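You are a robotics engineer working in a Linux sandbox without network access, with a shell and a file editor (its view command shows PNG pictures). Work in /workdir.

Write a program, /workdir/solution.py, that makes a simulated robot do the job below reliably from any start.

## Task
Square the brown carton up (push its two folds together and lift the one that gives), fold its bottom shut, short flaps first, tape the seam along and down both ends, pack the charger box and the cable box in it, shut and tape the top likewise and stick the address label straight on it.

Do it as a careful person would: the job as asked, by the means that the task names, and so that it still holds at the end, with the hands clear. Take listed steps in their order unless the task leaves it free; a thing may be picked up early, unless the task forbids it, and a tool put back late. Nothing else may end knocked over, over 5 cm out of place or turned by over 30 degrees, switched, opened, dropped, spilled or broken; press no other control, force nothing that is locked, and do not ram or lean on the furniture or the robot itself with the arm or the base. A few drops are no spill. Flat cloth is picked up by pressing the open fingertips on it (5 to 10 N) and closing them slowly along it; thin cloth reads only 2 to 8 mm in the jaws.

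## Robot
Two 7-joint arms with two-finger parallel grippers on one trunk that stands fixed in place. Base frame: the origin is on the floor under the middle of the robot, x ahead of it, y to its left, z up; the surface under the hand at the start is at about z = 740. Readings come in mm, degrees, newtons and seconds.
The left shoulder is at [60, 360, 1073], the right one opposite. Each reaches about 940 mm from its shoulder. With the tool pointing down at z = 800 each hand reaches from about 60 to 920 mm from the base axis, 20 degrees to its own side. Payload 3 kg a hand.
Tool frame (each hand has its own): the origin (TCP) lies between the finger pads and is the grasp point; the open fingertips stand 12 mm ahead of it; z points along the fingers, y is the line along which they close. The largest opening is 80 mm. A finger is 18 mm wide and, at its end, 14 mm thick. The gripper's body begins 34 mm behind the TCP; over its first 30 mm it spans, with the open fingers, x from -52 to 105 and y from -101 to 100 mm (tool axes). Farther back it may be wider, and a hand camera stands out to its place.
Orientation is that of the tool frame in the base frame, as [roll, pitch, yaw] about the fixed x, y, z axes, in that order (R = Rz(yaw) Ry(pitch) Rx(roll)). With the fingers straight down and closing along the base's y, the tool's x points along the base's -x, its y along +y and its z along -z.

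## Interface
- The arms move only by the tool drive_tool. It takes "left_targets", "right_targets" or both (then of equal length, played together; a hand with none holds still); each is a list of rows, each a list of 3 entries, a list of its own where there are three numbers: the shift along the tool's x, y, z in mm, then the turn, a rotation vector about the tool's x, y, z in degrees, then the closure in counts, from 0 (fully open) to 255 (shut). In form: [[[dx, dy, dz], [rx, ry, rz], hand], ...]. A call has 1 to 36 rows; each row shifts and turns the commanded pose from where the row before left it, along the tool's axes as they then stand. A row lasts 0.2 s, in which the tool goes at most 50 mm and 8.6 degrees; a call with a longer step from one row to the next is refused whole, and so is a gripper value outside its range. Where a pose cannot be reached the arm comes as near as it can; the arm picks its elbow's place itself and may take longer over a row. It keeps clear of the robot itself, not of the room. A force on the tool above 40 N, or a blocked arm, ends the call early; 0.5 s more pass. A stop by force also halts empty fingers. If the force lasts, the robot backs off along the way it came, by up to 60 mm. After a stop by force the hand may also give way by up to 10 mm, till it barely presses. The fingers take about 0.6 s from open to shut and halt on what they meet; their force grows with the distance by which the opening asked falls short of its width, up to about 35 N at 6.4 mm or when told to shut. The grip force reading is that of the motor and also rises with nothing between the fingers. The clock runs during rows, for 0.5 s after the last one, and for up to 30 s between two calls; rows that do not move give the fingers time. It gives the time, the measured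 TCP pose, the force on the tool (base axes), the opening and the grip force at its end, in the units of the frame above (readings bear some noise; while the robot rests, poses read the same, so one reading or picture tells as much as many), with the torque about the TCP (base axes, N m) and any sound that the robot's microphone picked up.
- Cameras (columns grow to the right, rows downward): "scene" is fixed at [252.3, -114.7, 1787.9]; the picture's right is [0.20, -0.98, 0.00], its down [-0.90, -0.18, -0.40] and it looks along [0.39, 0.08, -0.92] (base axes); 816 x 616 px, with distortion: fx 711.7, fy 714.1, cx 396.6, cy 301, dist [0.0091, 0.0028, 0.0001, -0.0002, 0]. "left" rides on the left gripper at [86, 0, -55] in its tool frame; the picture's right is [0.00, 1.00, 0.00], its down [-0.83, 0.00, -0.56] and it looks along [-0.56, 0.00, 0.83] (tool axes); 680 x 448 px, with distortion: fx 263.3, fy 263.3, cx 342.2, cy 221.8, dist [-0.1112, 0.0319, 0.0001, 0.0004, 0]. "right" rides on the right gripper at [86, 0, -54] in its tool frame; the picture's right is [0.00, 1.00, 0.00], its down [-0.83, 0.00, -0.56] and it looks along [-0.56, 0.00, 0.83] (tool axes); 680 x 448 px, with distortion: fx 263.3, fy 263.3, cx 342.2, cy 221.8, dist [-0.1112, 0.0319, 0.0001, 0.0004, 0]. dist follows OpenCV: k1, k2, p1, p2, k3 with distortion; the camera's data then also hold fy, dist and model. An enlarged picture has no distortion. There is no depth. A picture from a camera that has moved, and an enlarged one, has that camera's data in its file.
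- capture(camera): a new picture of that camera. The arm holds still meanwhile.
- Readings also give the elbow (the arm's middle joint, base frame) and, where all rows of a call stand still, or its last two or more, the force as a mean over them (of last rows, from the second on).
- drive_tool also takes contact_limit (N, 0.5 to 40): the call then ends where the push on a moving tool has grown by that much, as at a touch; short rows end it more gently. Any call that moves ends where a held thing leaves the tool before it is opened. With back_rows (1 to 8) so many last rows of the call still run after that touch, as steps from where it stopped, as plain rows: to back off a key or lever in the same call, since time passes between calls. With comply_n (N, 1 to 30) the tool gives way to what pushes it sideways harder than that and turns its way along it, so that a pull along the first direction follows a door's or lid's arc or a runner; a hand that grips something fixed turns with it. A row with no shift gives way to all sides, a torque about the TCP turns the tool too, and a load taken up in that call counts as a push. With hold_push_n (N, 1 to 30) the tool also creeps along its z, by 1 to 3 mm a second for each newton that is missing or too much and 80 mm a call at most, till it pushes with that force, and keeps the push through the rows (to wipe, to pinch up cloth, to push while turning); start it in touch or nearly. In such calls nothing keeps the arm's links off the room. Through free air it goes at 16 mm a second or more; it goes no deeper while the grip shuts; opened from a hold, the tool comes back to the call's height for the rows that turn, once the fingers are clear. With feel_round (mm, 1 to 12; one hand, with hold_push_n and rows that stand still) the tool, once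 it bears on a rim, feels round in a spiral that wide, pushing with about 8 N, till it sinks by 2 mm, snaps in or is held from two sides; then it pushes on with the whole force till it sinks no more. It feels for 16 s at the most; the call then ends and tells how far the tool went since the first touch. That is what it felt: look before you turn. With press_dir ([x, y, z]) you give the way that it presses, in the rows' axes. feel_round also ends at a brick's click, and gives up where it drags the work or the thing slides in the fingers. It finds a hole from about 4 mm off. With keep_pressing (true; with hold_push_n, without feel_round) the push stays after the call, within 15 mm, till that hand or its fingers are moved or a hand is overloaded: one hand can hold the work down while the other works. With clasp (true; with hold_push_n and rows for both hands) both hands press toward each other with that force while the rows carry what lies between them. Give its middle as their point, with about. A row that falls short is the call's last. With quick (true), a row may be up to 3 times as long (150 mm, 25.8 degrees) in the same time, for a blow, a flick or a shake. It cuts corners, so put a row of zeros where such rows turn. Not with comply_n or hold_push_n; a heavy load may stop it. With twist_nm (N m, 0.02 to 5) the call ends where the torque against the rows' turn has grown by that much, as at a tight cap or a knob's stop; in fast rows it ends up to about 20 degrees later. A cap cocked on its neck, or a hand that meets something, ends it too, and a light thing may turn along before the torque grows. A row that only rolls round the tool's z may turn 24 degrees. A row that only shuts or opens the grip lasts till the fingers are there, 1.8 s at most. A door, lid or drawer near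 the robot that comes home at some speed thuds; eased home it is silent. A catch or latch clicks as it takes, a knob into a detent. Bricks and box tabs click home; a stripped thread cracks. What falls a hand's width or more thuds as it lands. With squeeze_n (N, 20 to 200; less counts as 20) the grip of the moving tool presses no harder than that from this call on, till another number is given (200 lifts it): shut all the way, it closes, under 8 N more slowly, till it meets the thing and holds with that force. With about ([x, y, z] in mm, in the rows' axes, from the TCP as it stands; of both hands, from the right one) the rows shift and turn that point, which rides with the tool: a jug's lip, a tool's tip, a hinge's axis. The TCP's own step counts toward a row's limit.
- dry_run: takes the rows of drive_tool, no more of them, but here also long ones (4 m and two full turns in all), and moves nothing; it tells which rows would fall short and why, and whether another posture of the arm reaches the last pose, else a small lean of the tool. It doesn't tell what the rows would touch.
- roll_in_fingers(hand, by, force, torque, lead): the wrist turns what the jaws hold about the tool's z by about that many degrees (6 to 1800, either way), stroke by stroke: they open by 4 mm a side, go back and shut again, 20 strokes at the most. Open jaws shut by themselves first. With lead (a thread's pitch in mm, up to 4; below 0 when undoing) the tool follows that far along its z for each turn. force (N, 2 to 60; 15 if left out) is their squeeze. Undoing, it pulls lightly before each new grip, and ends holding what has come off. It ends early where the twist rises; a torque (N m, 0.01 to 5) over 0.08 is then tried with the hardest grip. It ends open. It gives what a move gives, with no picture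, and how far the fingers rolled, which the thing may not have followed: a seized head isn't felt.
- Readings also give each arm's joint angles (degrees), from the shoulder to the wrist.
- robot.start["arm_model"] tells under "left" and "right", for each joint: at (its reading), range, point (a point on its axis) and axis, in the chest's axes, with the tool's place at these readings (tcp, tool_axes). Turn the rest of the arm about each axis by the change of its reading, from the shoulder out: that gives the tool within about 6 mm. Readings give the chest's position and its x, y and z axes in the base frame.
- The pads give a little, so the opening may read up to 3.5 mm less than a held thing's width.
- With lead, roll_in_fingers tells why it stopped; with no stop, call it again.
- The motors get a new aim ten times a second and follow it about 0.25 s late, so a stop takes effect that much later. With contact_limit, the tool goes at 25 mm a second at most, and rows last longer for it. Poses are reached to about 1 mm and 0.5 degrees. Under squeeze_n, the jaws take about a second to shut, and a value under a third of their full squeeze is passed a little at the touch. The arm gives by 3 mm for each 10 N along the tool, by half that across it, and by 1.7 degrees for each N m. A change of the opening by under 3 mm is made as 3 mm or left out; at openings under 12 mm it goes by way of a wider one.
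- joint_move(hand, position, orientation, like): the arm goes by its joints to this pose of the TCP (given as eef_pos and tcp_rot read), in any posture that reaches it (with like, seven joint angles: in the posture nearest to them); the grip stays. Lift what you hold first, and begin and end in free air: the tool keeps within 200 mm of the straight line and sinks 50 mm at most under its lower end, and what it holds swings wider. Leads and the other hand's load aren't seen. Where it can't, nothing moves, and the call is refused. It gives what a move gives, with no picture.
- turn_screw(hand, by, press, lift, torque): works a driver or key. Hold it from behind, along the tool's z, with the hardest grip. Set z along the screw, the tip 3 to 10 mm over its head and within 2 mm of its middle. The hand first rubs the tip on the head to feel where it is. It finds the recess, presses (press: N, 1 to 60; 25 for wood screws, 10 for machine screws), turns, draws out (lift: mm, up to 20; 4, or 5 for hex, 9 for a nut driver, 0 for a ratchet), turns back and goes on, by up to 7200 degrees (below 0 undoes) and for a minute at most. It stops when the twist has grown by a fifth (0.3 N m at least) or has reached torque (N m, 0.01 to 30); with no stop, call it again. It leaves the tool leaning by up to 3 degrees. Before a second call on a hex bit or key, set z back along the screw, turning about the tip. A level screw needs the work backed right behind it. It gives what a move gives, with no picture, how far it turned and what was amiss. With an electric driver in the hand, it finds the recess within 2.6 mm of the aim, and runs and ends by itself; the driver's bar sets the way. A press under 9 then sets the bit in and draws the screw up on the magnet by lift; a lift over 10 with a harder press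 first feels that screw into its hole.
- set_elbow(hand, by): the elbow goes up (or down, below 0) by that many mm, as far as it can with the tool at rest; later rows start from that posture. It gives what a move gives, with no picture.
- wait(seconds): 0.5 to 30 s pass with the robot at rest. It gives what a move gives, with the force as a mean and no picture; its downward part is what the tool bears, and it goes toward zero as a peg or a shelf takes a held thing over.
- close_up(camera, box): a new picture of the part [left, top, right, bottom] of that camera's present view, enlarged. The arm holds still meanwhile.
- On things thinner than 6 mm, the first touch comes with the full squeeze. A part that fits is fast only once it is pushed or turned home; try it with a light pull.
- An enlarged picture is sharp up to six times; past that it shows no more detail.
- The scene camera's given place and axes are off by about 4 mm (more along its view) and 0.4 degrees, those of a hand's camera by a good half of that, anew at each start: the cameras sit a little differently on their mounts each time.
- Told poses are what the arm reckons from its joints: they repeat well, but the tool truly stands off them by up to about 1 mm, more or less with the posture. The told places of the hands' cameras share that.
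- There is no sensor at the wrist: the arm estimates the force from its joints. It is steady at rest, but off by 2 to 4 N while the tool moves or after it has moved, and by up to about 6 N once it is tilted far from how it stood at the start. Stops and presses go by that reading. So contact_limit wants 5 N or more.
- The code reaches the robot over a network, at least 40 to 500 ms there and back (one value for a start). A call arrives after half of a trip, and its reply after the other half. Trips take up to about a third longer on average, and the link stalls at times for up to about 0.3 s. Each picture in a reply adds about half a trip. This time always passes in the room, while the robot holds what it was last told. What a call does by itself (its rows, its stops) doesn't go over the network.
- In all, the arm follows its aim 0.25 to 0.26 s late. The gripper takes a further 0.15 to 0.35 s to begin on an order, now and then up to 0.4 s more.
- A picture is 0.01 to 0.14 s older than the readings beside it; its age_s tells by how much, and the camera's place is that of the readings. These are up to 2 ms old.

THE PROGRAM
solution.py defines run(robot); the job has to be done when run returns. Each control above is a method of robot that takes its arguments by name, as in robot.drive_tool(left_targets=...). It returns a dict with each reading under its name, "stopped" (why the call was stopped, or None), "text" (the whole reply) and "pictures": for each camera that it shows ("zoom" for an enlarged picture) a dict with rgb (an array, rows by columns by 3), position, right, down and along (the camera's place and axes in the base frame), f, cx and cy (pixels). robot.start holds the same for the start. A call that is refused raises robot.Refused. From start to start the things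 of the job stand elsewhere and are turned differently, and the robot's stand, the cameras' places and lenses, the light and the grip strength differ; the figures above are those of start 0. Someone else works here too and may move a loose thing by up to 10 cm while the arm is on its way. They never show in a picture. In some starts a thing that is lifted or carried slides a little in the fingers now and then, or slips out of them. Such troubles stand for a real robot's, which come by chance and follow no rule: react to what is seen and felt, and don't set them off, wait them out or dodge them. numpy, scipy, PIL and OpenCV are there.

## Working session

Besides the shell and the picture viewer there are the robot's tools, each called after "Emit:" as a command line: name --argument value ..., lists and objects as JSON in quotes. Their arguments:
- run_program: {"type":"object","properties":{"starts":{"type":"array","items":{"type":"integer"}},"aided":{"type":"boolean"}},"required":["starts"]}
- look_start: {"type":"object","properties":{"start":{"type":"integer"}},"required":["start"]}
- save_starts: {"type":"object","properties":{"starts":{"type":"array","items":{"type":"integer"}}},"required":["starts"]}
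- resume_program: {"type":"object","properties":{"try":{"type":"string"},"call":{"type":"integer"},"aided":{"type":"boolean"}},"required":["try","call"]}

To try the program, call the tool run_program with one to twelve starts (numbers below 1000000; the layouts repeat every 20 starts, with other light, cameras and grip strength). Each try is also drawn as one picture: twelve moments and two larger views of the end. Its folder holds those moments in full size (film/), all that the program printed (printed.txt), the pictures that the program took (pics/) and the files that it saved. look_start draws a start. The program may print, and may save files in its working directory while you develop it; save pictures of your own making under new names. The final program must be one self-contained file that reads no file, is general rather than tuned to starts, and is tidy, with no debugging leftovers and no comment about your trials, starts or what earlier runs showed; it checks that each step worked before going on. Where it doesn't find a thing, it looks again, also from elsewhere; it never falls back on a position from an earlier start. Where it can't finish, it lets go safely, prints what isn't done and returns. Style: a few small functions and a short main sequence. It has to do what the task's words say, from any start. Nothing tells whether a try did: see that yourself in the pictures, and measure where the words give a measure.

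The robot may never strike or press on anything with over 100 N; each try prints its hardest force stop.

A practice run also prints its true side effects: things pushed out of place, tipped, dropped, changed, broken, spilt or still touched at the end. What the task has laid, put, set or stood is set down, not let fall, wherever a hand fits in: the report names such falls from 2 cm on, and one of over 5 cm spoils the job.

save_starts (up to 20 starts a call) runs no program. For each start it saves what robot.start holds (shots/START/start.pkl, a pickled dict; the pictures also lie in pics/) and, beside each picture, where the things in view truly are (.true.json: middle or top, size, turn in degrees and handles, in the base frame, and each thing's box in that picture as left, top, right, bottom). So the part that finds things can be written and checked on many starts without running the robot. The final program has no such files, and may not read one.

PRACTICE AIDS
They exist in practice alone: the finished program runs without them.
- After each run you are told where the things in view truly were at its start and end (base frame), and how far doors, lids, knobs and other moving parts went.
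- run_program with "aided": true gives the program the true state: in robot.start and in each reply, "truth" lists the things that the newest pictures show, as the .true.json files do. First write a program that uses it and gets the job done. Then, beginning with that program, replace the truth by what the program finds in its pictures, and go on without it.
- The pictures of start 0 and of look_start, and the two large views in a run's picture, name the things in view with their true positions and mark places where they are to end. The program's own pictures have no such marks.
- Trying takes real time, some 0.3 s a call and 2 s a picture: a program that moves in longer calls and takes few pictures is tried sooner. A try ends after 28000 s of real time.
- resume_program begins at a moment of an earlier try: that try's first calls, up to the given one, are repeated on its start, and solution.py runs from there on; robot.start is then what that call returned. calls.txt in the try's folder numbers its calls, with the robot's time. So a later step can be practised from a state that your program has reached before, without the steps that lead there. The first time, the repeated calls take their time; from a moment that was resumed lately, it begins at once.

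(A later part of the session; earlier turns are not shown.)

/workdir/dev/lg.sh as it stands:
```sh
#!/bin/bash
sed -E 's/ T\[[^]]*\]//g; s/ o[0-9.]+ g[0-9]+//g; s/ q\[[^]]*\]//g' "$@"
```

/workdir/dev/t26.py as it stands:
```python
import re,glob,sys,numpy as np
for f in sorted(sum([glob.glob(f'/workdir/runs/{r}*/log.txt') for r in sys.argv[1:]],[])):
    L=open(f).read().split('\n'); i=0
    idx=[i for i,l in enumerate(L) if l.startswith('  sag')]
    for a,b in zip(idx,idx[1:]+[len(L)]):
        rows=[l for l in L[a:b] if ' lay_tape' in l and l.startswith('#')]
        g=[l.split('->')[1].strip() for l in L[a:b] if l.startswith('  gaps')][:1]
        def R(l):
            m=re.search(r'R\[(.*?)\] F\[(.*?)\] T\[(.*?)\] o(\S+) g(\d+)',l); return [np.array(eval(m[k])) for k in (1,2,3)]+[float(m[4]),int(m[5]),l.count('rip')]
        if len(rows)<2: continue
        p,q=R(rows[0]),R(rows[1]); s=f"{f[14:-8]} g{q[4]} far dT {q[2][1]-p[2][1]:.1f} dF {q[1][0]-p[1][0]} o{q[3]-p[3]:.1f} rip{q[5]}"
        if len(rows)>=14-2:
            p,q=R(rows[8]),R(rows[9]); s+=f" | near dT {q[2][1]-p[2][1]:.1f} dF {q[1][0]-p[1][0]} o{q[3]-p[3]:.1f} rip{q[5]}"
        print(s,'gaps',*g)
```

Emit:
run_program --starts '[231,215,216,217,218,219,221,224]' --aided false

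```text
start 231: the program ran to its end; ended at 1086 s after 499 calls; force stops 0; side effects: none; picture: runs/065_start231/film.png
truly, at the start (base frame, mm): brown carton middle [664.0, -197.0, 742.0], turned -103.0 degrees; charger box middle [524.0, 29.0, 758.0], turned -130.0 degrees; brown carton inside top [621.0, -187.0, 813.0], turned -103.0 degrees; cable box middle [668.0, -18.0, 753.0], turned 81.0 degrees; address label middle [700.0, 161.0, 815.0], turned -116.0 degrees; brown carton back bottom flap middle [548.0, -313.0, 751.0], turned to 0.0 degrees (shut 90.0, open 0.0); brown carton back wall middle [632.0, -333.0, 751.0], turned to 178.0 degrees (shut 90.0, open 0.0); brown carton right bottom flap middle [545.0, -344.0, 744.0], turned to -0.0 degrees (shut 90.0, open 0.0); brown carton right wall middle [625.0, -363.0, 744.0], turned to 2.0 degrees (shut 90.0, open 0.0); brown carton front bottom flap middle [580.0, -177.0, 742.0], turned to 0.0 degrees (shut 90.0, open 0.0); brown carton left bottom flap middle [591.0, -149.0, 748.0], turned to 0.0 degrees (shut 90.0, open 0.0); brown carton left wall middle [671.0, -168.0, 748.0], turned to 2.0 degrees (shut 90.0, open 0.0); brown carton back top flap middle [716.0, -353.0, 751.0], turned to 0.0 degrees (shut 90.0, open 0.0); brown carton right top flap middle [705.0, -382.0, 744.0], turned to -0.0 degrees (shut 90.0, open 0.0); brown carton front top flap middle [748.0, -217.0, 742.0], turned to 0.0 degrees (shut 90.0, open 0.0); label feeder middle [723.0, 149.0, 777.0], turned -116.0 degrees
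truly, at the end (base frame, mm): brown carton middle [494.0, 49.0, 861.0], turned 173.0 degrees; charger box middle [424.0, 245.0, 758.0], turned -90.0 degrees; brown carton inside top [485.0, -22.0, 906.0], turned 173.0 degrees; address label middle [700.0, 161.0, 815.0], turned -116.0 degrees; brown carton front bottom flap middle [489.0, 13.0, 912.0], turned to 89.5 degrees (shut 90.0, open 0.0); brown carton back bottom flap middle [477.0, -58.0, 912.0], turned to 90.6 degrees (shut 90.0, open 0.0); brown carton back wall middle [473.0, -93.0, 861.0], turned to 91.3 degrees (shut 90.0, open 0.0); brown carton right bottom flap middle [417.0, -15.0, 905.0], turned to 94.8 degrees (shut 90.0, open 0.0); brown carton left bottom flap middle [549.0, -30.0, 907.0], turned to 92.6 degrees (shut 90.0, open 0.0); brown carton right wall middle [382.0, -9.0, 861.0], turned to 88.7 degrees (shut 90.0, open 0.0)
truly, parts that move: brown carton back bottom flap turns from 90 (shut) to 0 (open) degrees: 0 at the start, -63.9 to 90.7 on the way, 90.6 at the end; brown carton back wall turns from 90 (shut) to 0 (open) degrees: 178 at the start, 45 to 178 on the way, 91.3 at the end; brown carton right bottom flap turns from 90 (shut) to 0 (open) degrees: -0 at the start, -0 to 159.3 on the way, 94.8 at the end; brown carton right wall turns from 90 (shut) to 0 (open) degrees: 2 at the start, 2 to 135 on the way, 88.7 at the end; brown carton front bottom flap turns from 90 (shut) to 0 (open) degrees: 0 at the start, -61 to 90.6 on the way, 89.5 at the end; brown carton left bottom flap turns from 90 (shut) to 0 (open) degrees: 0 at the start, 0 to 156.8 on the way, 92.6 at the end; brown carton left wall turns from 90 (shut) to 0 (open) degrees: 2 at the start, 2 to 135 on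 the way, 88.7 at the end; brown carton back top flap turns from 90 (shut) to 0 (open) degrees: 0 at the start, -2 to 2.9 on the way, -0 at the end
park_box: stopped in row 4 (left hand): the held thing left the tool; the commanded pose is now the measured one
shut_and_tape: the tape does not cover the seam and both ends
shut_and_tape: there is nothing to press on
shut_and_tape: there is nothing to press on
shut_and_tape: there is nothing to press on
shut_and_tape: the tape does not stick
shut_and_tape: there is nothing to press on
GAVE UP shutting and taping the bottom

start 215: the program ran to its end; ended at 1142 s after 516 calls; force stops 0; side effects: none; picture: runs/065_start215/film.png
truly, at the start (base frame, mm): brown carton middle [688.0, -231.0, 742.0], turned -118.0 degrees; charger box middle [636.0, -27.0, 758.0], turned 107.0 degrees; brown carton inside top [649.0, -210.0, 813.0], turned -118.0 degrees; cable box middle [625.0, 156.0, 753.0], turned 114.0 degrees; address label middle [748.0, 156.0, 815.0], turned -74.0 degrees; brown carton back bottom flap middle [546.0, -313.0, 751.0], turned to 0.0 degrees (shut 90.0, open 0.0); brown carton right bottom flap middle [535.0, -342.0, 744.0], turned to -0.0 degrees (shut 90.0, open 0.0); brown carton front bottom flap middle [612.0, -190.0, 742.0], turned to 0.0 degrees (shut 90.0, open 0.0); brown carton left bottom flap middle [629.0, -165.0, 748.0], turned to 0.0 degrees (shut 90.0, open 0.0); brown carton back wall middle [622.0, -354.0, 751.0], turned to 178.0 degrees (shut 90.0, open 0.0); brown carton right wall middle [607.0, -381.0, 744.0], turned to 2.0 degrees (shut 90.0, open 0.0); brown carton left wall middle [702.0, -204.0, 748.0], turned to 2.0 degrees (shut 90.0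, open 0.0); label feeder middle [773.0, 163.0, 777.0], turned -74.0 degrees; brown carton back top flap middle [698.0, -395.0, 751.0], turned to 0.0 degrees (shut 90.0, open 0.0); brown carton right top flap middle [680.0, -420.0, 744.0], turned to -0.0 degrees (shut 90.0, open 0.0); brown carton front top flap middle [764.0, -272.0, 742.0], turned to 0.0 degrees (shut 90.0, open 0.0)
truly, at the end (base frame, mm): brown carton middle [492.0, -59.0, 792.0], turned -2.0 degrees; address label middle [553.0, -71.0, 843.0], turned -8.0 degrees; brown carton back top flap middle [494.0, -167.0, 843.0], turned to 90.2 degrees (shut 90.0, open 0.0); brown carton left top flap middle [426.0, -128.0, 839.0], turned to 89.9 degrees (shut 90.0, open 0.0); brown carton back wall middle [493.0, -203.0, 793.0], turned to 92.3 degrees (shut 90.0, open 0.0); brown carton right top flap middle [558.0, -134.0, 839.0], turned to 89.9 degrees (shut 90.0, open 0.0); brown carton front top flap middle [491.0, -95.0, 843.0], turned to 90.2 degrees (shut 90.0, open 0.0); brown carton left wall middle [390.0, -129.0, 792.0], turned to 87.7 degrees (shut 90.0, open 0.0); brown carton back bottom flap middle [494.0, -167.0, 742.0], turned to 89.9 degrees (shut 90.0, open 0.0); brown carton right wall middle [594.0, -134.0, 792.0], turned to 87.7 degrees (shut 90.0, open 0.0)
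truly, parts that move: brown carton back bottom flap turns from 90 (shut) to 0 (open) degrees: 0 at the start, -59.3 to 90.5 on the way, 89.9 at the end; brown carton right bottom flap turns from 90 (shut) to 0 (open) degrees: -0 at the start, -0 to 155.7 on the way, 89.7 at the end; brown carton front bottom flap turns from 90 (shut) to 0 (open) degrees: 0 at the start, -61.9 to 90.4 on the way, 90 at the end; brown carton left bottom flap turns from 90 (shut) to 0 (open) degrees: 0 at the start, 0 to 156.7 on the way, 89.7 at the end; brown carton back wall turns from 90 (shut) to 0 (open) degrees: 178 at the start, 45 to 178 on the way, 92.3 at the end; brown carton right wall turns from 90 (shut) to 0 (open) degrees: 2 at the start, 2 to 135 on the way, 87.7 at the end; brown carton left wall turns from 90 (shut) to 0 (open) degrees: 2 at the start, 2 to 135 on the way, 87.7 at the end; brown carton back top flap turns from 90 (shut) to 0 (open) degrees: 0 at the start, -52.5 to 90.5 on the way, 90.2 at the end
pack_box: stopped in row 4 (left hand): the held thing left the tool; the commanded pose is now the measured one
check_label: nothing of the kind "shut" is to be seen
check_label: nothing of the kind "shut" is to be seen
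check_label: nothing of the kind "shut" is to be seen
check_label: nothing of the kind "shut" is to be seen
check_label: nothing of the kind "shut" is to be seen
check_label: nothing of the kind "shut" is to be seen
GAVE UP checking the label

start 216: the program ran to its end; ended at 940 s after 393 calls; force stops 0; side effects: none; picture: runs/065_start216/film.png
truly, at the start (base frame, mm): brown carton middle [562.0, -202.0, 742.0], turned -116.0 degrees; charger box middle [678.0, -17.0, 758.0], turned -112.0 degrees; brown carton inside top [522.0, -182.0, 813.0], turned -116.0 degrees; cable box middle [555.0, 198.0, 753.0], turned -86.0 degrees; address label middle [759.0, 139.0, 815.0], turned -109.0 degrees; label feeder middle [783.0, 131.0, 777.0], turned -109.0 degrees; brown carton back wall middle [500.0, -327.0, 751.0], turned to 178.0 degrees (shut 90.0, open 0.0); brown carton back top flap middle [578.0, -365.0, 751.0], turned to 0.0 degrees (shut 90.0, open 0.0); brown carton front top flap middle [639.0, -240.0, 742.0], turned to 0.0 degrees (shut 90.0, open 0.0); brown carton left wall middle [575.0, -175.0, 748.0], turned to 2.0 degrees (shut 90.0, open 0.0); brown carton left top flap middle [649.0, -211.0, 748.0], turned to 0.0 degrees (shut 90.0, open 0.0); brown carton back bottom flap middle [423.0, -289.0, 751.0], turned to 0.0 degrees (shut 90.0, open 0.0); brown carton front bottom flap middle [485.0, -163.0, 742.0], turned to 0.0 degrees (shut 90.0, open 0.0); brown carton left bottom flap middle [501.0, -138.0, 748.0], turned to 0.0 degrees (shut 90.0, open 0.0); red tape gun middle [624.0, -531.0, 769.0], turned -7.0 degrees; leaflet middle [908.0, -253.0, 873.0], turned -89.0 degrees
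truly, at the end (base frame, mm): brown carton middle [488.0, -58.0, 792.0], turned -3.0 degrees; address label middle [503.0, -108.0, 845.0], turned -92.0 degrees; brown carton back top flap middle [486.0, -166.0, 843.0], turned to 90.2 degrees (shut 90.0, open 0.0); brown carton back wall middle [484.0, -202.0, 793.0], turned to 91.3 degrees (shut 90.0, open 0.0); brown carton left top flap middle [420.0, -126.0, 839.0], turned to 90.0 degrees (shut 90.0, open 0.0); brown carton right top flap middle [552.0, -133.0, 839.0], turned to 90.0 degrees (shut 90.0, open 0.0); brown carton front top flap middle [486.0, -94.0, 843.0], turned to 90.3 degrees (shut 90.0, open 0.0); brown carton left wall middle [384.0, -125.0, 792.0], turned to 88.7 degrees (shut 90.0, open 0.0); brown carton right wall middle [588.0, -134.0, 792.0], turned to 88.7 degrees (shut 90.0, open 0.0); red tape gun middle [642.0, -524.0, 769.0], turned -5.0 degrees
truly, parts that move: brown carton back wall turns from 90 (shut) to 0 (open) degrees: 178 at the start, 45 to 178 on the way, 91.3 at the end; brown carton back top flap turns from 90 (shut) to 0 (open) degrees: 0 at the start, -57.6 to 90.6 on the way, 90.2 at the end; brown carton front top flap turns from 90 (shut) to 0 (open) degrees: 0 at the start, -55.5 to 90.5 on the way, 90.3 at the end; brown carton left wall turns from 90 (shut) to 0 (open) degrees: 2 at the start, 2 to 135 on the way, 88.7 at the end; brown carton left top flap turns from 90 (shut) to 0 (open) degrees: 0 at the start, -25.9 to 157.9 on the way, 90 at the end; brown carton back bottom flap turns from 90 (shut) to 0 (open) degrees: 0 at the start, -63.6 to 90.6 on the way, 89.9 at the end; brown carton front bottom flap turns from 90 (shut) to 0 (open) degrees: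 0 at the start, -64.5 to 90.5 on the way, 90 at the end; brown carton left bottom flap turns from 90 (shut) to 0 (open) degrees: 0 at the start, 0 to 154.1 on the way, 89.7 at the end
DONE

start 217: the program ran to its end; ended at 948 s after 417 calls; force stops 0; side effects: none; picture: runs/065_start217/film.png
truly, at the start (base frame, mm): brown carton middle [714.0, -132.0, 742.0], turned 153.0 degrees; charger box middle [745.0, 94.0, 758.0], turned -85.0 degrees; brown carton inside top [735.0, -93.0, 813.0], turned 153.0 degrees; cable box middle [757.0, 239.0, 753.0], turned 6.0 degrees; address label middle [860.0, 173.0, 815.0], turned -113.0 degrees; brown carton back top flap middle [550.0, -144.0, 751.0], turned to 0.0 degrees (shut 90.0, open 0.0); brown carton right top flap middle [525.0, -127.0, 744.0], turned to -0.0 degrees (shut 90.0, open 0.0); brown carton front top flap middle [674.0, -209.0, 742.0], turned to 0.0 degrees (shut 90.0, open 0.0); brown carton left top flap middle [703.0, -219.0, 748.0], turned to 0.0 degrees (shut 90.0, open 0.0); brown carton back wall middle [590.0, -68.0, 751.0], turned to 178.0 degrees (shut 90.0, open 0.0); brown carton right wall middle [563.0, -54.0, 744.0], turned to 2.0 degrees (shut 90.0, open 0.0); red tape gun middle [692.0, -442.0, 769.0], turned 16.0 degrees; brown carton left wall middle [741.0, -146.0, 748.0], turned to 2.0 degrees (shut 90.0, open 0.0); brown carton right bottom flap middle [601.0, 19.0, 744.0], turned to -0.0 degrees (shut 90.0, open 0.0); brown carton back bottom flap middle [630.0, 9.0, 751.0], turned to 0.0 degrees (shut 90.0, open 0.0); label feeder middle [884.0, 163.0, 777.0], turned -113.0 degrees
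truly, at the end (base frame, mm): brown carton middle [497.0, -56.0, 792.0], turned -6.0 degrees; address label middle [500.0, -106.0, 845.0], turned -96.0 degrees; brown carton back top flap middle [488.0, -164.0, 843.0], turned to 90.4 degrees (shut 90.0, open 0.0); brown carton back wall middle [485.0, -199.0, 793.0], turned to 90.6 degrees (shut 90.0, open 0.0); brown carton left top flap middle [425.0, -121.0, 838.0], turned to 91.6 degrees (shut 90.0, open 0.0); brown carton right top flap middle [557.0, -134.0, 838.0], turned to 91.2 degrees (shut 90.0, open 0.0); brown carton front top flap middle [494.0, -92.0, 843.0], turned to 90.4 degrees (shut 90.0, open 0.0); brown carton left wall middle [390.0, -118.0, 792.0], turned to 89.4 degrees (shut 90.0, open 0.0); brown carton right wall middle [592.0, -138.0, 792.0], turned to 89.4 degrees (shut 90.0, open 0.0); brown carton back bottom flap middle [488.0, -164.0, 742.0], turned to 89.9 degrees (shut 90.0, open 0.0)
truly, parts that move: brown carton back top flap turns from 90 (shut) to 0 (open) degrees: 0 at the start, -54.9 to 90.8 on the way, 90.4 at the end; brown carton right top flap turns from 90 (shut) to 0 (open) degrees: -0 at the start, -24.7 to 151.3 on the way, 91.2 at the end; brown carton front top flap turns from 90 (shut) to 0 (open) degrees: 0 at the start, -57.3 to 90.7 on the way, 90.4 at the end; brown carton left top flap turns from 90 (shut) to 0 (open) degrees: 0 at the start, -24.4 to 156.3 on the way, 91.6 at the end; brown carton back wall turns from 90 (shut) to 0 (open) degrees: 178 at the start, 45 to 178 on the way, 90.6 at the end; brown carton right wall turns from 90 (shut) to 0 (open) degrees: 2 at the start, 2 to 135 on the way, 89.4 at the end; brown carton left wall turns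 from 90 (shut) to 0 (open) degrees: 2 at the start, 2 to 135 on the way, 89.4 at the end; brown carton right bottom flap turns from 90 (shut) to 0 (open) degrees: -0 at the start, -0 to 155.1 on the way, 91.1 at the end
park_box: the fingers do not get round the charger box
DONE

start 218: the program ran to its end; ended at 982 s after 424 calls; force stops 0; side effects: none; picture: runs/065_start218/film.png
truly, at the start (base frame, mm): brown carton middle [603.0, -1.0, 742.0], turned -166.0 degrees; charger box middle [479.0, 192.0, 758.0], turned -118.0 degrees; brown carton inside top [592.0, 42.0, 813.0], turned -166.0 degrees; cable box middle [508.0, 336.0, 753.0], turned -173.0 degrees; address label middle [835.0, 188.0, 815.0], turned -73.0 degrees; brown carton back top flap middle [488.0, -119.0, 751.0], turned to 0.0 degrees (shut 90.0, open 0.0); brown carton front top flap middle [624.0, -85.0, 742.0], turned to 0.0 degrees (shut 90.0, open 0.0); brown carton left top flap middle [652.0, -74.0, 748.0], turned to 0.0 degrees (shut 90.0, open 0.0); brown carton back wall middle [467.0, -35.0, 751.0], turned to 178.0 degrees (shut 90.0, open 0.0); brown carton left wall middle [632.0, 6.0, 748.0], turned to 2.0 degrees (shut 90.0, open 0.0); brown carton back bottom flap middle [446.0, 48.0, 751.0], turned to 0.0 degrees (shut 90.0, open 0.0); brown carton right bottom flap middle [418.0, 37.0, 744.0], turned to -0.0 degrees (shut 90.0, open 0.0); brown carton front bottom flap middle [582.0, 82.0, 742.0], turned to 0.0 degrees (shut 90.0, open 0.0); brown carton left bottom flap middle [612.0, 86.0, 748.0], turned to 0.0 degrees (shut 90.0, open 0.0); red tape gun middle [716.0, -436.0, 769.0], turned -3.0 degrees; leaflet middle [921.0,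 -117.0, 873.0], turned -88.0 degrees
truly, at the end (base frame, mm): brown carton middle [493.0, -58.0, 792.0], turned -2.0 degrees; address label middle [494.0, -108.0, 845.0], turned -92.0 degrees; brown carton back top flap middle [493.0, -166.0, 843.0], turned to 90.2 degrees (shut 90.0, open 0.0); brown carton back wall middle [492.0, -201.0, 793.0], turned to 91.9 degrees (shut 90.0, open 0.0); brown carton left top flap middle [426.0, -126.0, 839.0], turned to 89.9 degrees (shut 90.0, open 0.0); brown carton right top flap middle [558.0, -133.0, 839.0], turned to 89.9 degrees (shut 90.0, open 0.0); brown carton front top flap middle [491.0, -93.0, 843.0], turned to 90.3 degrees (shut 90.0, open 0.0); brown carton left wall middle [390.0, -126.0, 792.0], turned to 88.1 degrees (shut 90.0, open 0.0); brown carton right wall middle [594.0, -133.0, 792.0], turned to 88.1 degrees (shut 90.0, open 0.0)
truly, parts that move: brown carton back top flap turns from 90 (shut) to 0 (open) degrees: 0 at the start, -53 to 90.5 on the way, 90.2 at the end; brown carton front top flap turns from 90 (shut) to 0 (open) degrees: 0 at the start, -60.6 to 90.4 on the way, 90.3 at the end; brown carton left top flap turns from 90 (shut) to 0 (open) degrees: 0 at the start, -24.6 to 156.1 on the way, 89.9 at the end; brown carton back wall turns from 90 (shut) to 0 (open) degrees: 178 at the start, 45 to 178 on the way, 91.9 at the end; brown carton left wall turns from 90 (shut) to 0 (open) degrees: 2 at the start, 2 to 135 on the way, 88.1 at the end; brown carton back bottom flap turns from 90 (shut) to 0 (open) degrees: 0 at the start, -54.8 to 90.5 on the way, 89.9 at the end; brown carton right bottom flap turns from 90 (shut) to 0 (open) degrees: -0 at the start, -0 to 156.1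 on the way, 89.9 at the end; brown carton front bottom flap turns from 90 (shut) to 0 (open) degrees: 0 at the start, -69.9 to 90.4 on the way, 89.9 at the end
pack_box: the "cable" thing is no longer where it was
DONE

start 219: the program ran to its end; ended at 1066 s after 487 calls; force stops 0; side effects: none; picture: runs/065_start219/film.png
truly, at the start (base frame, mm): brown carton middle [663.0, -144.0, 742.0], turned -153.0 degrees; charger box middle [685.0, 84.0, 758.0], turned 145.0 degrees; brown carton inside top [643.0, -104.0, 813.0], turned -153.0 degrees; cable box middle [565.0, 226.0, 753.0], turned 127.0 degrees; address label middle [840.0, 136.0, 815.0], turned -78.0 degrees; brown carton back top flap middle [578.0, -284.0, 751.0], turned to 0.0 degrees (shut 90.0, open 0.0); brown carton back wall middle [539.0, -207.0, 751.0], turned to 178.0 degrees (shut 90.0, open 0.0); brown carton front top flap middle [703.0, -221.0, 742.0], turned to 0.0 degrees (shut 90.0, open 0.0); brown carton left top flap middle [728.0, -204.0, 748.0], turned to 0.0 degrees (shut 90.0, open 0.0); brown carton back bottom flap middle [500.0, -130.0, 751.0], turned to 0.0 degrees (shut 90.0, open 0.0); brown carton right bottom flap middle [475.0, -147.0, 744.0], turned to -0.0 degrees (shut 90.0, open 0.0); brown carton left wall middle [690.0, -130.0, 748.0], turned to 2.0 degrees (shut 90.0, open 0.0); brown carton left bottom flap middle [653.0, -57.0, 748.0], turned to 0.0 degrees (shut 90.0, open 0.0); brown carton front bottom flap middle [624.0, -67.0, 742.0], turned to 0.0 degrees (shut 90.0, open 0.0); label feeder middle [866.0, 141.0, 777.0], turned -78.0 degrees
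truly, at the end (base frame, mm): brown carton middle [493.0, -57.0, 792.0], turned -3.0 degrees; address label middle [502.0, -108.0, 845.0], turned -93.0 degrees; brown carton back top flap middle [489.0, -164.0, 843.0], turned to 90.2 degrees (shut 90.0, open 0.0); brown carton back wall middle [487.0, -200.0, 793.0], turned to 91.2 degrees (shut 90.0, open 0.0); brown carton left top flap middle [424.0, -124.0, 839.0], turned to 90.0 degrees (shut 90.0, open 0.0); brown carton right top flap middle [556.0, -133.0, 839.0], turned to 90.0 degrees (shut 90.0, open 0.0); brown carton front top flap middle [491.0, -92.0, 843.0], turned to 90.3 degrees (shut 90.0, open 0.0); brown carton left wall middle [388.0, -122.0, 792.0], turned to 88.8 degrees (shut 90.0, open 0.0); brown carton right wall middle [592.0, -134.0, 792.0], turned to 88.8 degrees (shut 90.0, open 0.0)
truly, parts that move: brown carton back top flap turns from 90 (shut) to 0 (open) degrees: 0 at the start, -53.2 to 90.5 on the way, 90.2 at the end; brown carton back wall turns from 90 (shut) to 0 (open) degrees: 178 at the start, 45 to 178 on the way, 91.2 at the end; brown carton front top flap turns from 90 (shut) to 0 (open) degrees: 0 at the start, -57.4 to 90.5 on the way, 90.3 at the end; brown carton left top flap turns from 90 (shut) to 0 (open) degrees: 0 at the start, -26.1 to 156 on the way, 90 at the end; brown carton back bottom flap turns from 90 (shut) to 0 (open) degrees: 0 at the start, -59.1 to 90.6 on the way, 89.9 at the end; brown carton right bottom flap turns from 90 (shut) to 0 (open) degrees: -0 at the start, -0 to 158 on the way, 89.7 at the end; brown carton left wall turns from 90 (shut) to 0 (open) degrees: 2 at the start, 2 to 135 on the way, 88.8 at the end; brown carton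 left bottom flap turns from 90 (shut) to 0 (open) degrees: 0 at the start, 0 to 152.4 on the way, 89.7 at the end
pack_box: stopped in row 4 (left hand): the held thing left the tool; the commanded pose is now the measured one
shut_and_tape: the tape does not cover the seam and both ends
DONE

start 221: the program ran to its end; ended at 949 s after 447 calls; force stops 2, the hardest at 41 N; side effects: none; picture: runs/065_start221/film.png
truly, at the start (base frame, mm): brown carton middle [629.0, -120.0, 742.0], turned -107.0 degrees; charger box middle [653.0, 102.0, 758.0], turned -41.0 degrees; brown carton inside top [586.0, -107.0, 813.0], turned -107.0 degrees; cable box middle [709.0, 241.0, 753.0], turned -124.0 degrees; address label middle [876.0, 153.0, 815.0], turned -79.0 degrees; brown carton back bottom flap middle [506.0, -229.0, 751.0], turned to 0.0 degrees (shut 90.0, open 0.0); brown carton back wall middle [589.0, -254.0, 751.0], turned to 178.0 degrees (shut 90.0, open 0.0); brown carton right bottom flap middle [501.0, -259.0, 744.0], turned to -0.0 degrees (shut 90.0, open 0.0); brown carton right wall middle [580.0, -283.0, 744.0], turned to 2.0 degrees (shut 90.0, open 0.0); brown carton back top flap middle [671.0, -279.0, 751.0], turned to 0.0 degrees (shut 90.0, open 0.0); brown carton right top flap middle [659.0, -307.0, 744.0], turned to -0.0 degrees (shut 90.0, open 0.0); brown carton front bottom flap middle [546.0, -95.0, 742.0], turned to 0.0 degrees (shut 90.0, open 0.0); brown carton left bottom flap middle [558.0, -68.0, 748.0], turned to 0.0 degrees (shut 90.0, open 0.0); brown carton left wall middle [637.0, -91.0, 748.0], turned to 2.0 degrees (shut 90.0, open 0.0); brown carton front top flap middle [711.0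, -145.0, 742.0], turned to 0.0 degrees (shut 90.0, open 0.0); brown carton left top flap middle [716.0, -115.0, 748.0], turned to 0.0 degrees (shut 90.0, open 0.0)
truly, at the end (base frame, mm): brown carton middle [548.0, 83.0, 792.0], turned -15.0 degrees; cable box middle [535.0, 29.0, 793.0], turned 166.0 degrees; address label middle [876.0, 153.0, 815.0], turned -79.0 degrees; brown carton front top flap middle [549.0, 84.0, 879.0], turned to -1.5 degrees (shut 90.0, open 0.0); brown carton left top flap middle [469.0, 31.0, 841.0], turned to 87.1 degrees (shut 90.0, open 0.0); brown carton back top flap middle [516.0, -58.0, 879.0], turned to -1.9 degrees (shut 90.0, open 0.0); red tape gun middle [646.0, -482.0, 769.0], turned 8.0 degrees; brown carton left wall middle [434.0, 39.0, 792.0], turned to 87.7 degrees (shut 90.0, open 0.0)
truly, parts that move: brown carton back bottom flap turns from 90 (shut) to 0 (open) degrees: 0 at the start, -59.7 to 90.4 on the way, 90 at the end; brown carton back wall turns from 90 (shut) to 0 (open) degrees: 178 at the start, 45 to 178 on the way, 92.3 at the end; brown carton right bottom flap turns from 90 (shut) to 0 (open) degrees: -0 at the start, -0 to 156.2 on the way, 89.7 at the end; brown carton right wall turns from 90 (shut) to 0 (open) degrees: 2 at the start, 2 to 135 on the way, 87.7 at the end; brown carton back top flap turns from 90 (shut) to 0 (open) degrees: 0 at the start, -55.4 to 35.2 on the way, -1.9 at the end; brown carton right top flap turns from 90 (shut) to 0 (open) degrees: -0 at the start, -24.4 to 153.5 on the way, 86.8 at the end; brown carton front bottom flap turns from 90 (shut) to 0 (open) degrees: 0 at the start, -63.2 to 90.4 on the way, 90.1 at the end; brown carton left bottom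 flap turns from 90 (shut) to 0 (open) degrees: 0 at the start, 0 to 157.2 on the way, 89.7 at the end
shut_and_tape: stopped in row 11 (right hand): the held thing left the tool; the commanded pose is now the measured one
shut_and_tape: the left hand cannot reach
shut_and_tape: stopped in row 5 (right hand): the force on the tool passed its limit at 41 N (the readings are from after the stop); the commanded pose is now the measured one
shut_and_tape: stopped in row 2 (right hand): the force on the tool passed its limit at 41 N (the readings are from after the stop); the commanded pose is now the measured one
shut_and_tape: nothing of the kind "open" is to be seen
shut_and_tape: nothing of the kind "open" is to be seen
shut_and_tape: nothing of the kind "open" is to be seen
GAVE UP shutting and taping the top

start 224: the program ran to its end; ended at 883 s after 402 calls; force stops 0; side effects: none; picture: runs/065_start224/film.png
truly, at the start (base frame, mm): brown carton middle [517.0, -236.0, 742.0], turned -34.0 degrees; charger box middle [738.0, -102.0, 758.0], turned -131.0 degrees; brown carton inside top [493.0, -274.0, 813.0], turned -34.0 degrees; cable box middle [573.0, 122.0, 753.0], turned -129.0 degrees; address label middle [810.0, 75.0, 815.0], turned -72.0 degrees; brown carton back bottom flap middle [586.0, -386.0, 751.0], turned to 0.0 degrees (shut 90.0, open 0.0); brown carton right bottom flap middle [614.0, -399.0, 744.0], turned to -0.0 degrees (shut 90.0, open 0.0); brown carton front bottom flap middle [470.0, -308.0, 742.0], turned to 0.0 degrees (shut 90.0, open 0.0); brown carton back wall middle [634.0, -314.0, 751.0], turned to 178.0 degrees (shut 90.0, open 0.0); brown carton left bottom flap middle [447.0, -289.0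, 748.0], turned to 0.0 degrees (shut 90.0, open 0.0); brown carton left wall middle [492.0, -220.0, 748.0], turned to 2.0 degrees (shut 90.0, open 0.0); red tape gun middle [579.0, -603.0, 769.0], turned 37.0 degrees; brown carton back top flap middle [682.0, -242.0, 751.0], turned to 0.0 degrees (shut 90.0, open 0.0); brown carton front top flap middle [565.0, -164.0, 742.0], turned to 0.0 degrees (shut 90.0, open 0.0); label feeder middle [834.0, 83.0, 777.0], turned -72.0 degrees; brown carton left top flap middle [538.0, -151.0, 748.0], turned to 0.0 degrees (shut 90.0, open 0.0)
truly, at the end (base frame, mm): brown carton middle [497.0, -57.0, 792.0], turned -4.0 degrees; address label middle [500.0, -107.0, 845.0], turned -93.0 degrees; brown carton back top flap middle [493.0, -165.0, 843.0], turned to 90.3 degrees (shut 90.0, open 0.0); brown carton back wall middle [491.0, -200.0, 792.0], turned to 91.6 degrees (shut 90.0, open 0.0); brown carton left top flap middle [428.0, -123.0, 839.0], turned to 90.0 degrees (shut 90.0, open 0.0); brown carton right top flap middle [560.0, -134.0, 839.0], turned to 90.0 degrees (shut 90.0, open 0.0); brown carton front top flap middle [494.0, -92.0, 843.0], turned to 90.3 degrees (shut 90.0, open 0.0); brown carton left wall middle [392.0, -122.0, 792.0], turned to 88.4 degrees (shut 90.0, open 0.0); red tape gun middle [592.0, -590.0, 769.0], turned 39.0 degrees; brown carton back bottom flap middle [493.0, -165.0, 742.0], turned to 90.0 degrees (shut 90.0, open 0.0); brown carton right wall middle [595.0, -135.0, 792.0], turned to 88.4 degrees (shut 90.0, open 0.0)
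truly, parts that move: brown carton back bottom flap turns from 90 (shut) to 0 (open) degrees: 0 at the start, -58.5 to 90.7 on the way, 90 at the end; brown carton right bottom flap turns from 90 (shut) to 0 (open) degrees: -0 at the start, -0 to 156.5 on the way, 89.7 at the end; brown carton front bottom flap turns from 90 (shut) to 0 (open) degrees: 0 at the start, -61.7 to 90.5 on the way, 90 at the end; brown carton back wall turns from 90 (shut) to 0 (open) degrees: 178 at the start, 45 to 178 on the way, 91.6 at the end; brown carton left bottom flap turns from 90 (shut) to 0 (open) degrees: 0 at the start, 0 to 156.5 on the way, 89.7 at the end; brown carton left wall turns from 90 (shut) to 0 (open) degrees: 2 at the start, 2 to 135 on the way, 88.4 at the end; brown carton back top flap turns from 90 (shut) to 0 (open) degrees: 0 at the start, -54.7 to 90.7 on the way, 90.3 at the end; brown carton front top flap turns from 90 (shut) to 0 (open) degrees: 0 at the start, -60 to 90.5 on the way, 90.3 at the end
DONE
```

```bash
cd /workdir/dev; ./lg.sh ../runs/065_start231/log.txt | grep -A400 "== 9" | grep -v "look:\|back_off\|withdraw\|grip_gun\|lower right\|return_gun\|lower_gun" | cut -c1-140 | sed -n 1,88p
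```

```text
== 9 shutting and taping the bottom @140
@142 t300 l open 529,-26,-9,-43,142 iou 0.97
#143 t305 fold_long_flaps:956 L[501,134,1041] F[1,-1,0] R[451,-170,1040] F[0,0,1]
#144 t309 fold_long_flaps:957 L[501,134,941] F[2,1,1] R[451,-171,941] F[-1,-2,5]
?146 confirm fold_long_flaps open 81672 65935 ratio 1.24
#147 t314 fold_long_flaps:959 L[481,9,928] F[1,1,7] R[468,-58,928] F[-2,0,15]
#148 t316 fold_long_flaps:960 L[476,-20,927] F[2,2,17] R[468,-59,928] F[-2,-1,21]
#149 t318 fold_long_flaps:962 R[451,-161,1056] F[-1,-1,4]
#150 t319 bear_down:694 L[476,-19,927] F[0,3,20]
  bear left -> 1.01
#151 t322 fold_long_flaps:964 R[429,-381,1119] F[1,-2,3]
@153 t324 r gun 683,-620,-8,0 iou 0.93
?157 confirm take_gun gun 43066 32107 ratio 1.34
#161 t339 raise_gun:1011 R[500,-428,767] F[1,-1,-1]
#162 t342 raise_gun:1013 R[546,-525,898] F[-1,-2,-2]
  sag -> -1.25
  bear left -> 0.0
#164 t350 lay_tape:1143 L[477,-19,927] F[1,2,19] R[768,-66,1020] F[-2,-1,0]
#165 t354 lay_tape:1146 L[477,-19,927] F[0,2,19] R[750,-65,1054] F[3,-3,0] heard: rip, rip
#166 t358 lay_tape:1149 L[477,-19,927] F[3,2,19] R[662,-48,1124] F[-2,-1,0]
#167 t360 lay_tape:1151 L[477,-19,927] F[3,2,19] R[663,-49,1118] F[0,-1,13] heard: rip
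  bear right -> 0.0
#168 t362 lay_tape:1153 L[477,-19,927] F[3,2,19] R[620,-42,1118] F[1,-1,12] heard: rip
#169 t365 lay_tape:1154 L[531,31,927] F[3,1,19] R[620,-42,1118] F[0,-1,12]
#170 t366 bear_down:694 L[532,31,927] F[3,1,21]
  bear left -> 1.15
#171 t370 lay_tape:1155 L[532,31,927] F[2,1,21] R[480,-19,1118] F[0,-2,13] heard: rip, rip, rip
#172 t375 lay_tape:1156 L[532,31,927] F[2,2,21] R[302,9,1060] F[-1,-1,-2]
#173 t378 lay_tape:1157 L[572,-31,927] F[3,2,15] R[302,10,1060] F[0,-1,0]
#174 t379 bear_down:694 L[572,-31,927] F[3,2,20]
  bear left -> 2.3
#175 t383 lay_tape:1158 L[572,-31,927] F[1,0,18] R[272,16,1021] F[-14,1,14]
#176 t386 lay_tape:1159 L[572,-31,927] F[2,1,18] R[283,14,990] F[-11,1,12]
#177 t389 lay_tape:1160 L[574,-30,926] F[10,-2,14] R[339,7,1036] F[-14,0,22]
#178 t393 lay_tape:1161 L[573,-31,926] F[5,0,16] R[493,-325,970] F[-1,0,0] heard: snap
#179 t395 lay_tape:1162 L[596,130,1079] F[3,0,1] R[493,-326,970] F[0,-1,0]
@188 t415 l shut 590,-40,-9 iou 0.91
@190 t417 l shut 588,-39,-9 iou 0.97
#191 t420 tape_gaps:575 L[461,-4,1030] F[1,1,0]
#193 t427 tape_gaps:575 L[719,-73,1029] F[2,0,0]
  gaps -> 3
HITCH ['shut_and_tape:1182'] the tape does not cover the seam and both ends
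@202 t442 l open 590,-40,-9,97,108 iou 0.98
#203 t446 slide_carton:1108 L[429,330,1119] F[1,-1,0]
#204 t449 drag:719 R[591,-41,1035] F[1,-2,2]
#205 t450 drag:720 R[591,-41,971] F[1,-2,2]
#206 t452 drag:722 R[591,-41,926] F[0,-1,5]
#207 t453 bear_down:694 R[591,-41,926] F[-1,-1,11]
#208 t454 bear_down:694 R[591,-40,926] F[-2,-2,13]
#209 t456 bear_down:694 R[591,-40,926] F[-2,-1,14]
  bear right -> 5.38
#210 t458 drag:724 R[525,-30,926] F[3,-1,14]
#211 t459 drag:725 R[523,-31,1036] F[-1,0,3]
#212 t462 slide_carton:1110 R[431,-380,1119] F[0,0,1]
@214 t465 l open 522,-28,-9,82,131 iou 0.98
#215 t471 fold_long_flaps:956 L[482,70,1073] F[0,0,0] R[456,-111,1072] F[0,-3,2]
#216 t476 fold_long_flaps:957 L[482,70,972] F[2,0,0] R[455,-111,972] F[2,-2,3]
?218 confirm fold_long_flaps open 110109 88587 ratio 1.24
#219 t480 fold_long_flaps:959 L[473,7,928] F[2,2,4] R[463,-61,928] F[0,-2,12]
#220 t483 fold_long_flaps:960 L[470,-22,927] F[1,1,15] R[463,-61,928] F[0,-2,13]
#221 t484 fold_long_flaps:962 R[447,-164,1057] F[0,-1,4]
#222 t485 bear_down:694 L[470,-22,927] F[2,1,20]
  bear left -> 1.9
#223 t489 fold_long_flaps:964 R[430,-381,1119] F[0,-1,2]
@225 t491 r gun 703,-621,-7,0 iou 0.95
?229 confirm take_gun gun 42571 31067 ratio 1.37
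#233 t505 raise_gun:1011 R[500,-427,767] F[0,-2,-1]
#234 t508 raise_gun:1013 R[546,-524,899] F[0,-3,-1]
  sag -> -1.3
  bear left -> 0.0
#236 t516 lay_tape:1143 L[470,-22,927] F[2,1,20] R[760,-65,1020] F[-2,-1,0]
#237 t520 lay_tape:1146 L[470,-22,927] F[2,2,20] R[742,-63,1055] F[4,-3,-1] heard: rip, rip
#238 t524 lay_tape:1149 L[470,-22,927] F[2,2,20] R[654,-49,1124] F[-1,-2,-1]
#239 t526 lay_tape:1151 L[470,-22,927] F[2,2,20] R[654,-49,1112] F[-2,-2,1]
#240 t527 bear_down:694 R[654,-49,1110] F[-2,-3,0]
#241 t528 bear_down:694 R[655,-49,1106] F[-1,-2,1]
#242 t529 bear_down:694 R[655,-49,1103] F[0,-2,1]
#243 t531 bear_down:694 R[655,-49,1100] F[1,-3,0]
#244 t532 bear_down:694 R[655,-49,1097] F[1,-2,0]
#245 t533 bear_down:694 R[655,-50,1094] F[0,-2,1]
#246 t534 bear_down:694 R[655,-49,1090] F[0,-2,0]
#247 t535 bear_down:694 R[655,-49,1087] F[0,-2,1]
HITCH ['shut_and_tape:1176', 'lay_tape:1152', 'g:1331'] there is nothing to press on
@262 t567 l open 504,-25,-7,80,91 iou 0.98
#263 t573 fold_long_flaps:956 L[462,72,1073] F[1,1,1] R[438,-109,1073] F[0,-2,2]
#264 t577 fold_long_flaps:957 L[462,73,972] F[1,0,1] R[438,-109,972] F[1,-1,3]
?266 confirm fold_long_flaps open 110332 88511 ratio 1.25
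#267 t582 fold_long_flaps:959 L[455,10,928] F[1,1,5] R[445,-60,928] F[1,-3,6]
```

```bash
cd /workdir/dev; python t26.py 065 | sed 's/| near.*gaps/gaps/'; grep "^@.* l \(open\|shut\)\|HITCH\|bear right" ../runs/065_start231/log.txt | tail -22 | cut -c1-100;  ./lg.sh ../runs/065_start231/log.txt | grep "^#\(24[89]\|25[0-9]\|260\) " | cut -c1-120
```

```text
065_start215 g33 far dT -1.2 dF 8 o3.5 rip2 gaps 0
065_start215 g33 far dT -1.1 dF 7 o3.8 rip2 gaps 0
065_start216 g33 far dT -1.2 dF 6 o3.4 rip2 gaps 0
065_start216 g33 far dT -0.9 dF 5 o3.1 rip2 gaps 0
065_start217 g36 far dT -1.3 dF 7 o3.8 rip2 gaps 0
065_start217 g31 far dT -1.0 dF 6 o4.7 rip2 gaps 0
065_start218 g32 far dT -0.8 dF 8 o3.5 rip2 gaps 0
065_start218 g32 far dT -1.1 dF 7 o3.9 rip2 gaps 0
065_start219 g35 far dT -1.4 dF 7 o3.6 rip2 gaps 0
065_start219 g36 far dT -0.9 dF 7 o3.2 rip2 gaps 12
065_start219 g32 far dT -1.2 dF 8 o4.3 rip2 gaps 0
065_start221 g38 far dT -1.2 dF 7 o3.3 rip2 gaps 0
065_start224 g37 far dT -1.2 dF 8 o4.5 rip2 gaps 0
065_start224 g32 far dT -1.2 dF 8 o4.5 rip2 gaps 0
065_start231 g27 far dT -1.0 dF 5 o5.0 rip2 gaps 3
065_start231 g26 far dT -0.7 dF 6 o2.5 rip2 gaps
065_start231 g28 far dT -0.9 dF 4 o2.8 rip2 gaps
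065_start231 g26 far dT -0.2 dF 5 o2.8 rip2 gaps
065_start231 g26 far dT -0.5 dF 0 o6.1 rip0 gaps
065_start231 g26 far dT -0.2 dF 2 o1.4 rip1 gaps
@126 t266 l open 475,-40,75,-45,99 iou 0.99
@128 t268 l open 475,-40,75,-45,114 iou 0.99
@140 t297 l open 530,-26,-9,-43,128 iou 0.97
@142 t300 l open 529,-26,-9,-43,142 iou 0.97
  bear right -> 0.0
@188 t415 l shut 590,-40,-9 iou 0.91
@190 t417 l shut 588,-39,-9 iou 0.97
HITCH ['shut_and_tape:1182'] the tape does not cover the seam and both ends
@202 t442 l open 590,-40,-9,97,108 iou 0.98
  bear right -> 5.38
@214 t465 l open 522,-28,-9,82,131 iou 0.98
HITCH ['shut_and_tape:1176', 'lay_tape:1152', 'g:1331'] there is nothing to press on
@262 t567 l open 504,-25,-7,80,91 iou 0.98
HITCH ['shut_and_tape:1176', 'lay_tape:1152', 'g:1331'] there is nothing to press on
@310 t673 l open 491,-22,-6,81,80 iou 0.98
  bear right -> 5.93
@321 t692 l open 524,-29,-7,83,99 iou 0.98
HITCH ['shut_and_tape:1176', 'lay_tape:1152', 'g:1331'] there is nothing to press on
@371 t805 l open 511,-27,-6,80,87 iou 0.98
HITCH ['shut_and_tape:1176', 'lay_tape:1148'] the tape does not stick
@454 t986 l open 505,-28,-9,82,90 iou 0.98
HITCH ['shut_and_tape:1176', 'lay_tape:1152', 'g:1331'] there is nothing to press on
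#249 t538 back_off:269 R[651,-74,1097] F[0,0,0]
#250 t542 lower_gun:1018 R[546,-524,908] F[-1,-3,-1] heard: snap
#251 t546 lower_gun:1019 R[501,-426,769] F[1,-2,2]
#252 t549 return_gun:1027 R[657,-633,767] F[-2,-2,0]
#253 t551 return_gun:1028 R[657,-633,767] F[-2,-2,2]
#254 t552 return_gun:1029 R[657,-633,917] F[0,-2,1]
#256 t555 return_gun:1032 R[430,-381,1119] F[2,-2,3]
#257 t556 withdraw:262 R[430,-381,1120] F[1,-2,3]
#258 t558 back_off:267 L[470,-22,927] F[3,1,5]
#259 t560 back_off:269 L[469,-21,1019] F[2,0,2]
#260 t564 withdraw:262 L[430,330,1120] F[2,-2,0]
```

```bash
cd /workdir/dev; ./lg.sh ../runs/065_start221/log.txt | grep -A400 "== 18" | grep -v "look:\|lower right\|bear_down" | cut -c1-210 | sed -n 14,66p; ./lg.sh ../runs/065_start215/log.txt | grep -A44 "== 19" | grep -v "look:\|drag\|bear" | cut -c1-130; grep -h "^?.* label" ../runs/065*/log.txt
```

```text
@352 t773 l open 533,14,-16,89,108 iou 0.89
#353 t778 slide_carton:1108 L[430,330,1120] F[-2,1,0]
#354 t781 drag:719 R[533,15,969] F[0,0,-1]
#355 t783 drag:720 R[533,14,903] F[0,0,0]
#356 t784 drag:722 R[536,19,880] F[1,-1,4] stopped in row 5 (right hand): the force on the tool passed its limit at 41 N (the readings are from after the stop); the commanded pose is now the measured one
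HITCH ['shut_and_tape:1169', 'slide_carton:1109', 'drag:722'] stopped in row 5 (right hand): the force on the tool passed its limit at 41 N (the readings are from after the stop); the commanded pose is now the 
#358 t787 back_off:269 L[430,330,1130] F[-2,0,-1]
#359 t788 withdraw:262 L[430,330,1121] F[-2,1,1]
#360 t790 back_off:269 R[536,19,1019] F[0,1,-1]
#361 t793 withdraw:262 R[429,-381,1117] F[0,0,-1]
@364 t797 l open 535,19,-13,110,125 iou 0.85
#365 t801 slide_carton:1108 L[430,330,1121] F[-2,1,1]
#366 t804 drag:719 R[534,20,969] F[1,0,0]
#367 t806 drag:720 R[535,20,904] F[0,-2,1]
#368 t807 drag:722 R[538,24,879] F[0,3,36]
  bear right -> 0.0
#369 t808 drag:724 R[536,14,880] F[-1,-1,1] stopped in row 2 (right hand): the force on the tool passed its limit at 41 N (the readings are from after the stop); the commanded pose is now the measured one
HITCH ['shut_and_tape:1169', 'slide_carton:1109', 'drag:724'] stopped in row 2 (right hand): the force on the tool passed its limit at 41 N (the readings are from after the stop); the commanded pose is now the 
#371 t812 back_off:269 L[429,330,1130] F[-2,1,0]
#372 t813 withdraw:262 L[430,332,1119] F[-1,1,1]
#373 t815 back_off:269 R[536,16,1019] F[1,1,-2]
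#374 t818 withdraw:262 R[430,-379,1118] F[1,1,0]
@376 t820 l open NONE
@378 t823 l open 535,15,-14,108,145 iou 0.86
@380 t825 l open NONE
@382 t829 l open NONE
@384 t833 l open NONE
@386 t836 l open 703,-535,-45,134,124 iou 0.81
@388 t842 l open NONE
@390 t847 l open 534,16,-13,132,131 iou 0.85
@392 t850 l open NONE
HITCH ['shut_and_tape:1169', 'slide_carton:1102', 'locate:522'] nothing of the kind "open" is to be seen
#394 t853 back_off:269 L[478,17,1214] F[-2,2,0]
#395 t856 withdraw:262 L[432,331,1121] F[-2,0,2]
#396 t857 back_off:269 R[431,-379,1129] F[1,-1,-1]
#397 t858 withdraw:262 R[430,-379,1119] F[1,0,-1]
@399 t860 l open NONE
@401 t863 l open 535,16,-14,114,141 iou 0.85
@403 t865 l open NONE
@405 t869 l open 530,3,-13,81,161 iou 0.84
@407 t873 l open NONE
@409 t876 l open NONE
@411 t879 l open 701,-534,-45,139,120 iou 0.83
@413 t885 l open NONE
@415 t890 l open 534,17,-13,115,140 iou 0.85
@417 t892 l open NONE
HITCH ['shut_and_tape:1169', 'slide_carton:1102', 'locate:522'] nothing of the kind "open" is to be seen
#419 t897 back_off:269 L[478,18,1214] F[-2,1,0]
#420 t900 withdraw:262 L[432,330,1120] F[-2,1,0]
#421 t901 back_off:269 R[431,-380,1129] F[0,-1,-2]
#422 t902 withdraw:262 R[430,-380,1118] F[1,0,-1]
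@424 t905 l open NONE
@426 t908 l open 535,16,-14,115,136 iou 0.86
== 19 sticking the label on @372
@374 t875 l shut 520,-30,-7 iou 0.94
#375 t878 slide_carton:1108 L[430,330,1120] F[2,-1,0]
#384 t894 slide_carton:1110 R[429,-381,1119] F[-1,-1,1]
@386 t898 l shut 492,-129,-1 iou 0.94
#387 t901 stick_label:1206 L[430,330,1120] F[2,1,2]
#388 t905 stick_label:1207 R[560,-207,951] F[0,0,1]
#389 t909 stick_label:1208 R[560,-192,866] F[-1,-1,2]
#390 t910 stick_label:1209 R[560,-192,859] F[1,-1,9]
#391 t912 stick_label:1210 L[451,20,1170] F[2,-1,1]
?393 confirm stick_label shut 149243 139806 ratio 1.07
@395 t916 l label 747,158,16 iou 0.99
#396 t920 pick_label:1195 L[684,140,971] F[0,2,0]
#397 t921 pick_label:1196 L[684,139,872] F[-1,-1,0]
#398 t924 pick_label:1197 L[708,147,840] F[-3,1,1]
?399 confirm pick_label label 16492 10966 ratio 1.50
#400 t928 pick_label:1199 L[709,147,841] F[2,2,2]
#401 t931 pick_label:1200 L[660,133,1011] F[0,2,2]
#402 t934 stick_label:1218 L[477,-108,998] F[-2,0,-1]
#403 t935 stick_label:1219 L[477,-107,939] F[1,1,2]
#404 t939 stick_label:1220 L[459,-107,875] F[2,-2,3]
#405 t942 stick_label:1221 L[459,-107,875] F[-1,-1,1]
#406 t944 stick_label:1222 L[420,-106,879] F[0,0,0]
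#407 t946 stick_label:1223 L[420,-105,935] F[0,0,-1]
#408 t947 stick_label:1224 R[557,-307,1011] F[1,-2,1]
#409 t950 stick_label:1229 L[538,-109,899] F[2,0,0]
#410 t958 stick_label:1230 L[447,-106,870] F[2,1,1]
#411 t960 stick_label:1231 L[447,-106,1010] F[0,-1,-1]
#412 t964 stick_label:1232 R[429,-382,1119] F[1,-1,0]
== 20 checking the label @412
@414 t966 l shut NONE
?399 confirm pick_label label 16492 10966 ratio 1.50
?375 confirm pick_label label 14683 11627 ratio 1.26
?399 confirm pick_label label 16907 11160 ratio 1.51
?406 confirm pick_label label 16463 11490 ratio 1.43
?469 confirm pick_label label 17846 10753 ratio 1.66
?384 confirm pick_label label 19106 11835 ratio 1.61
```

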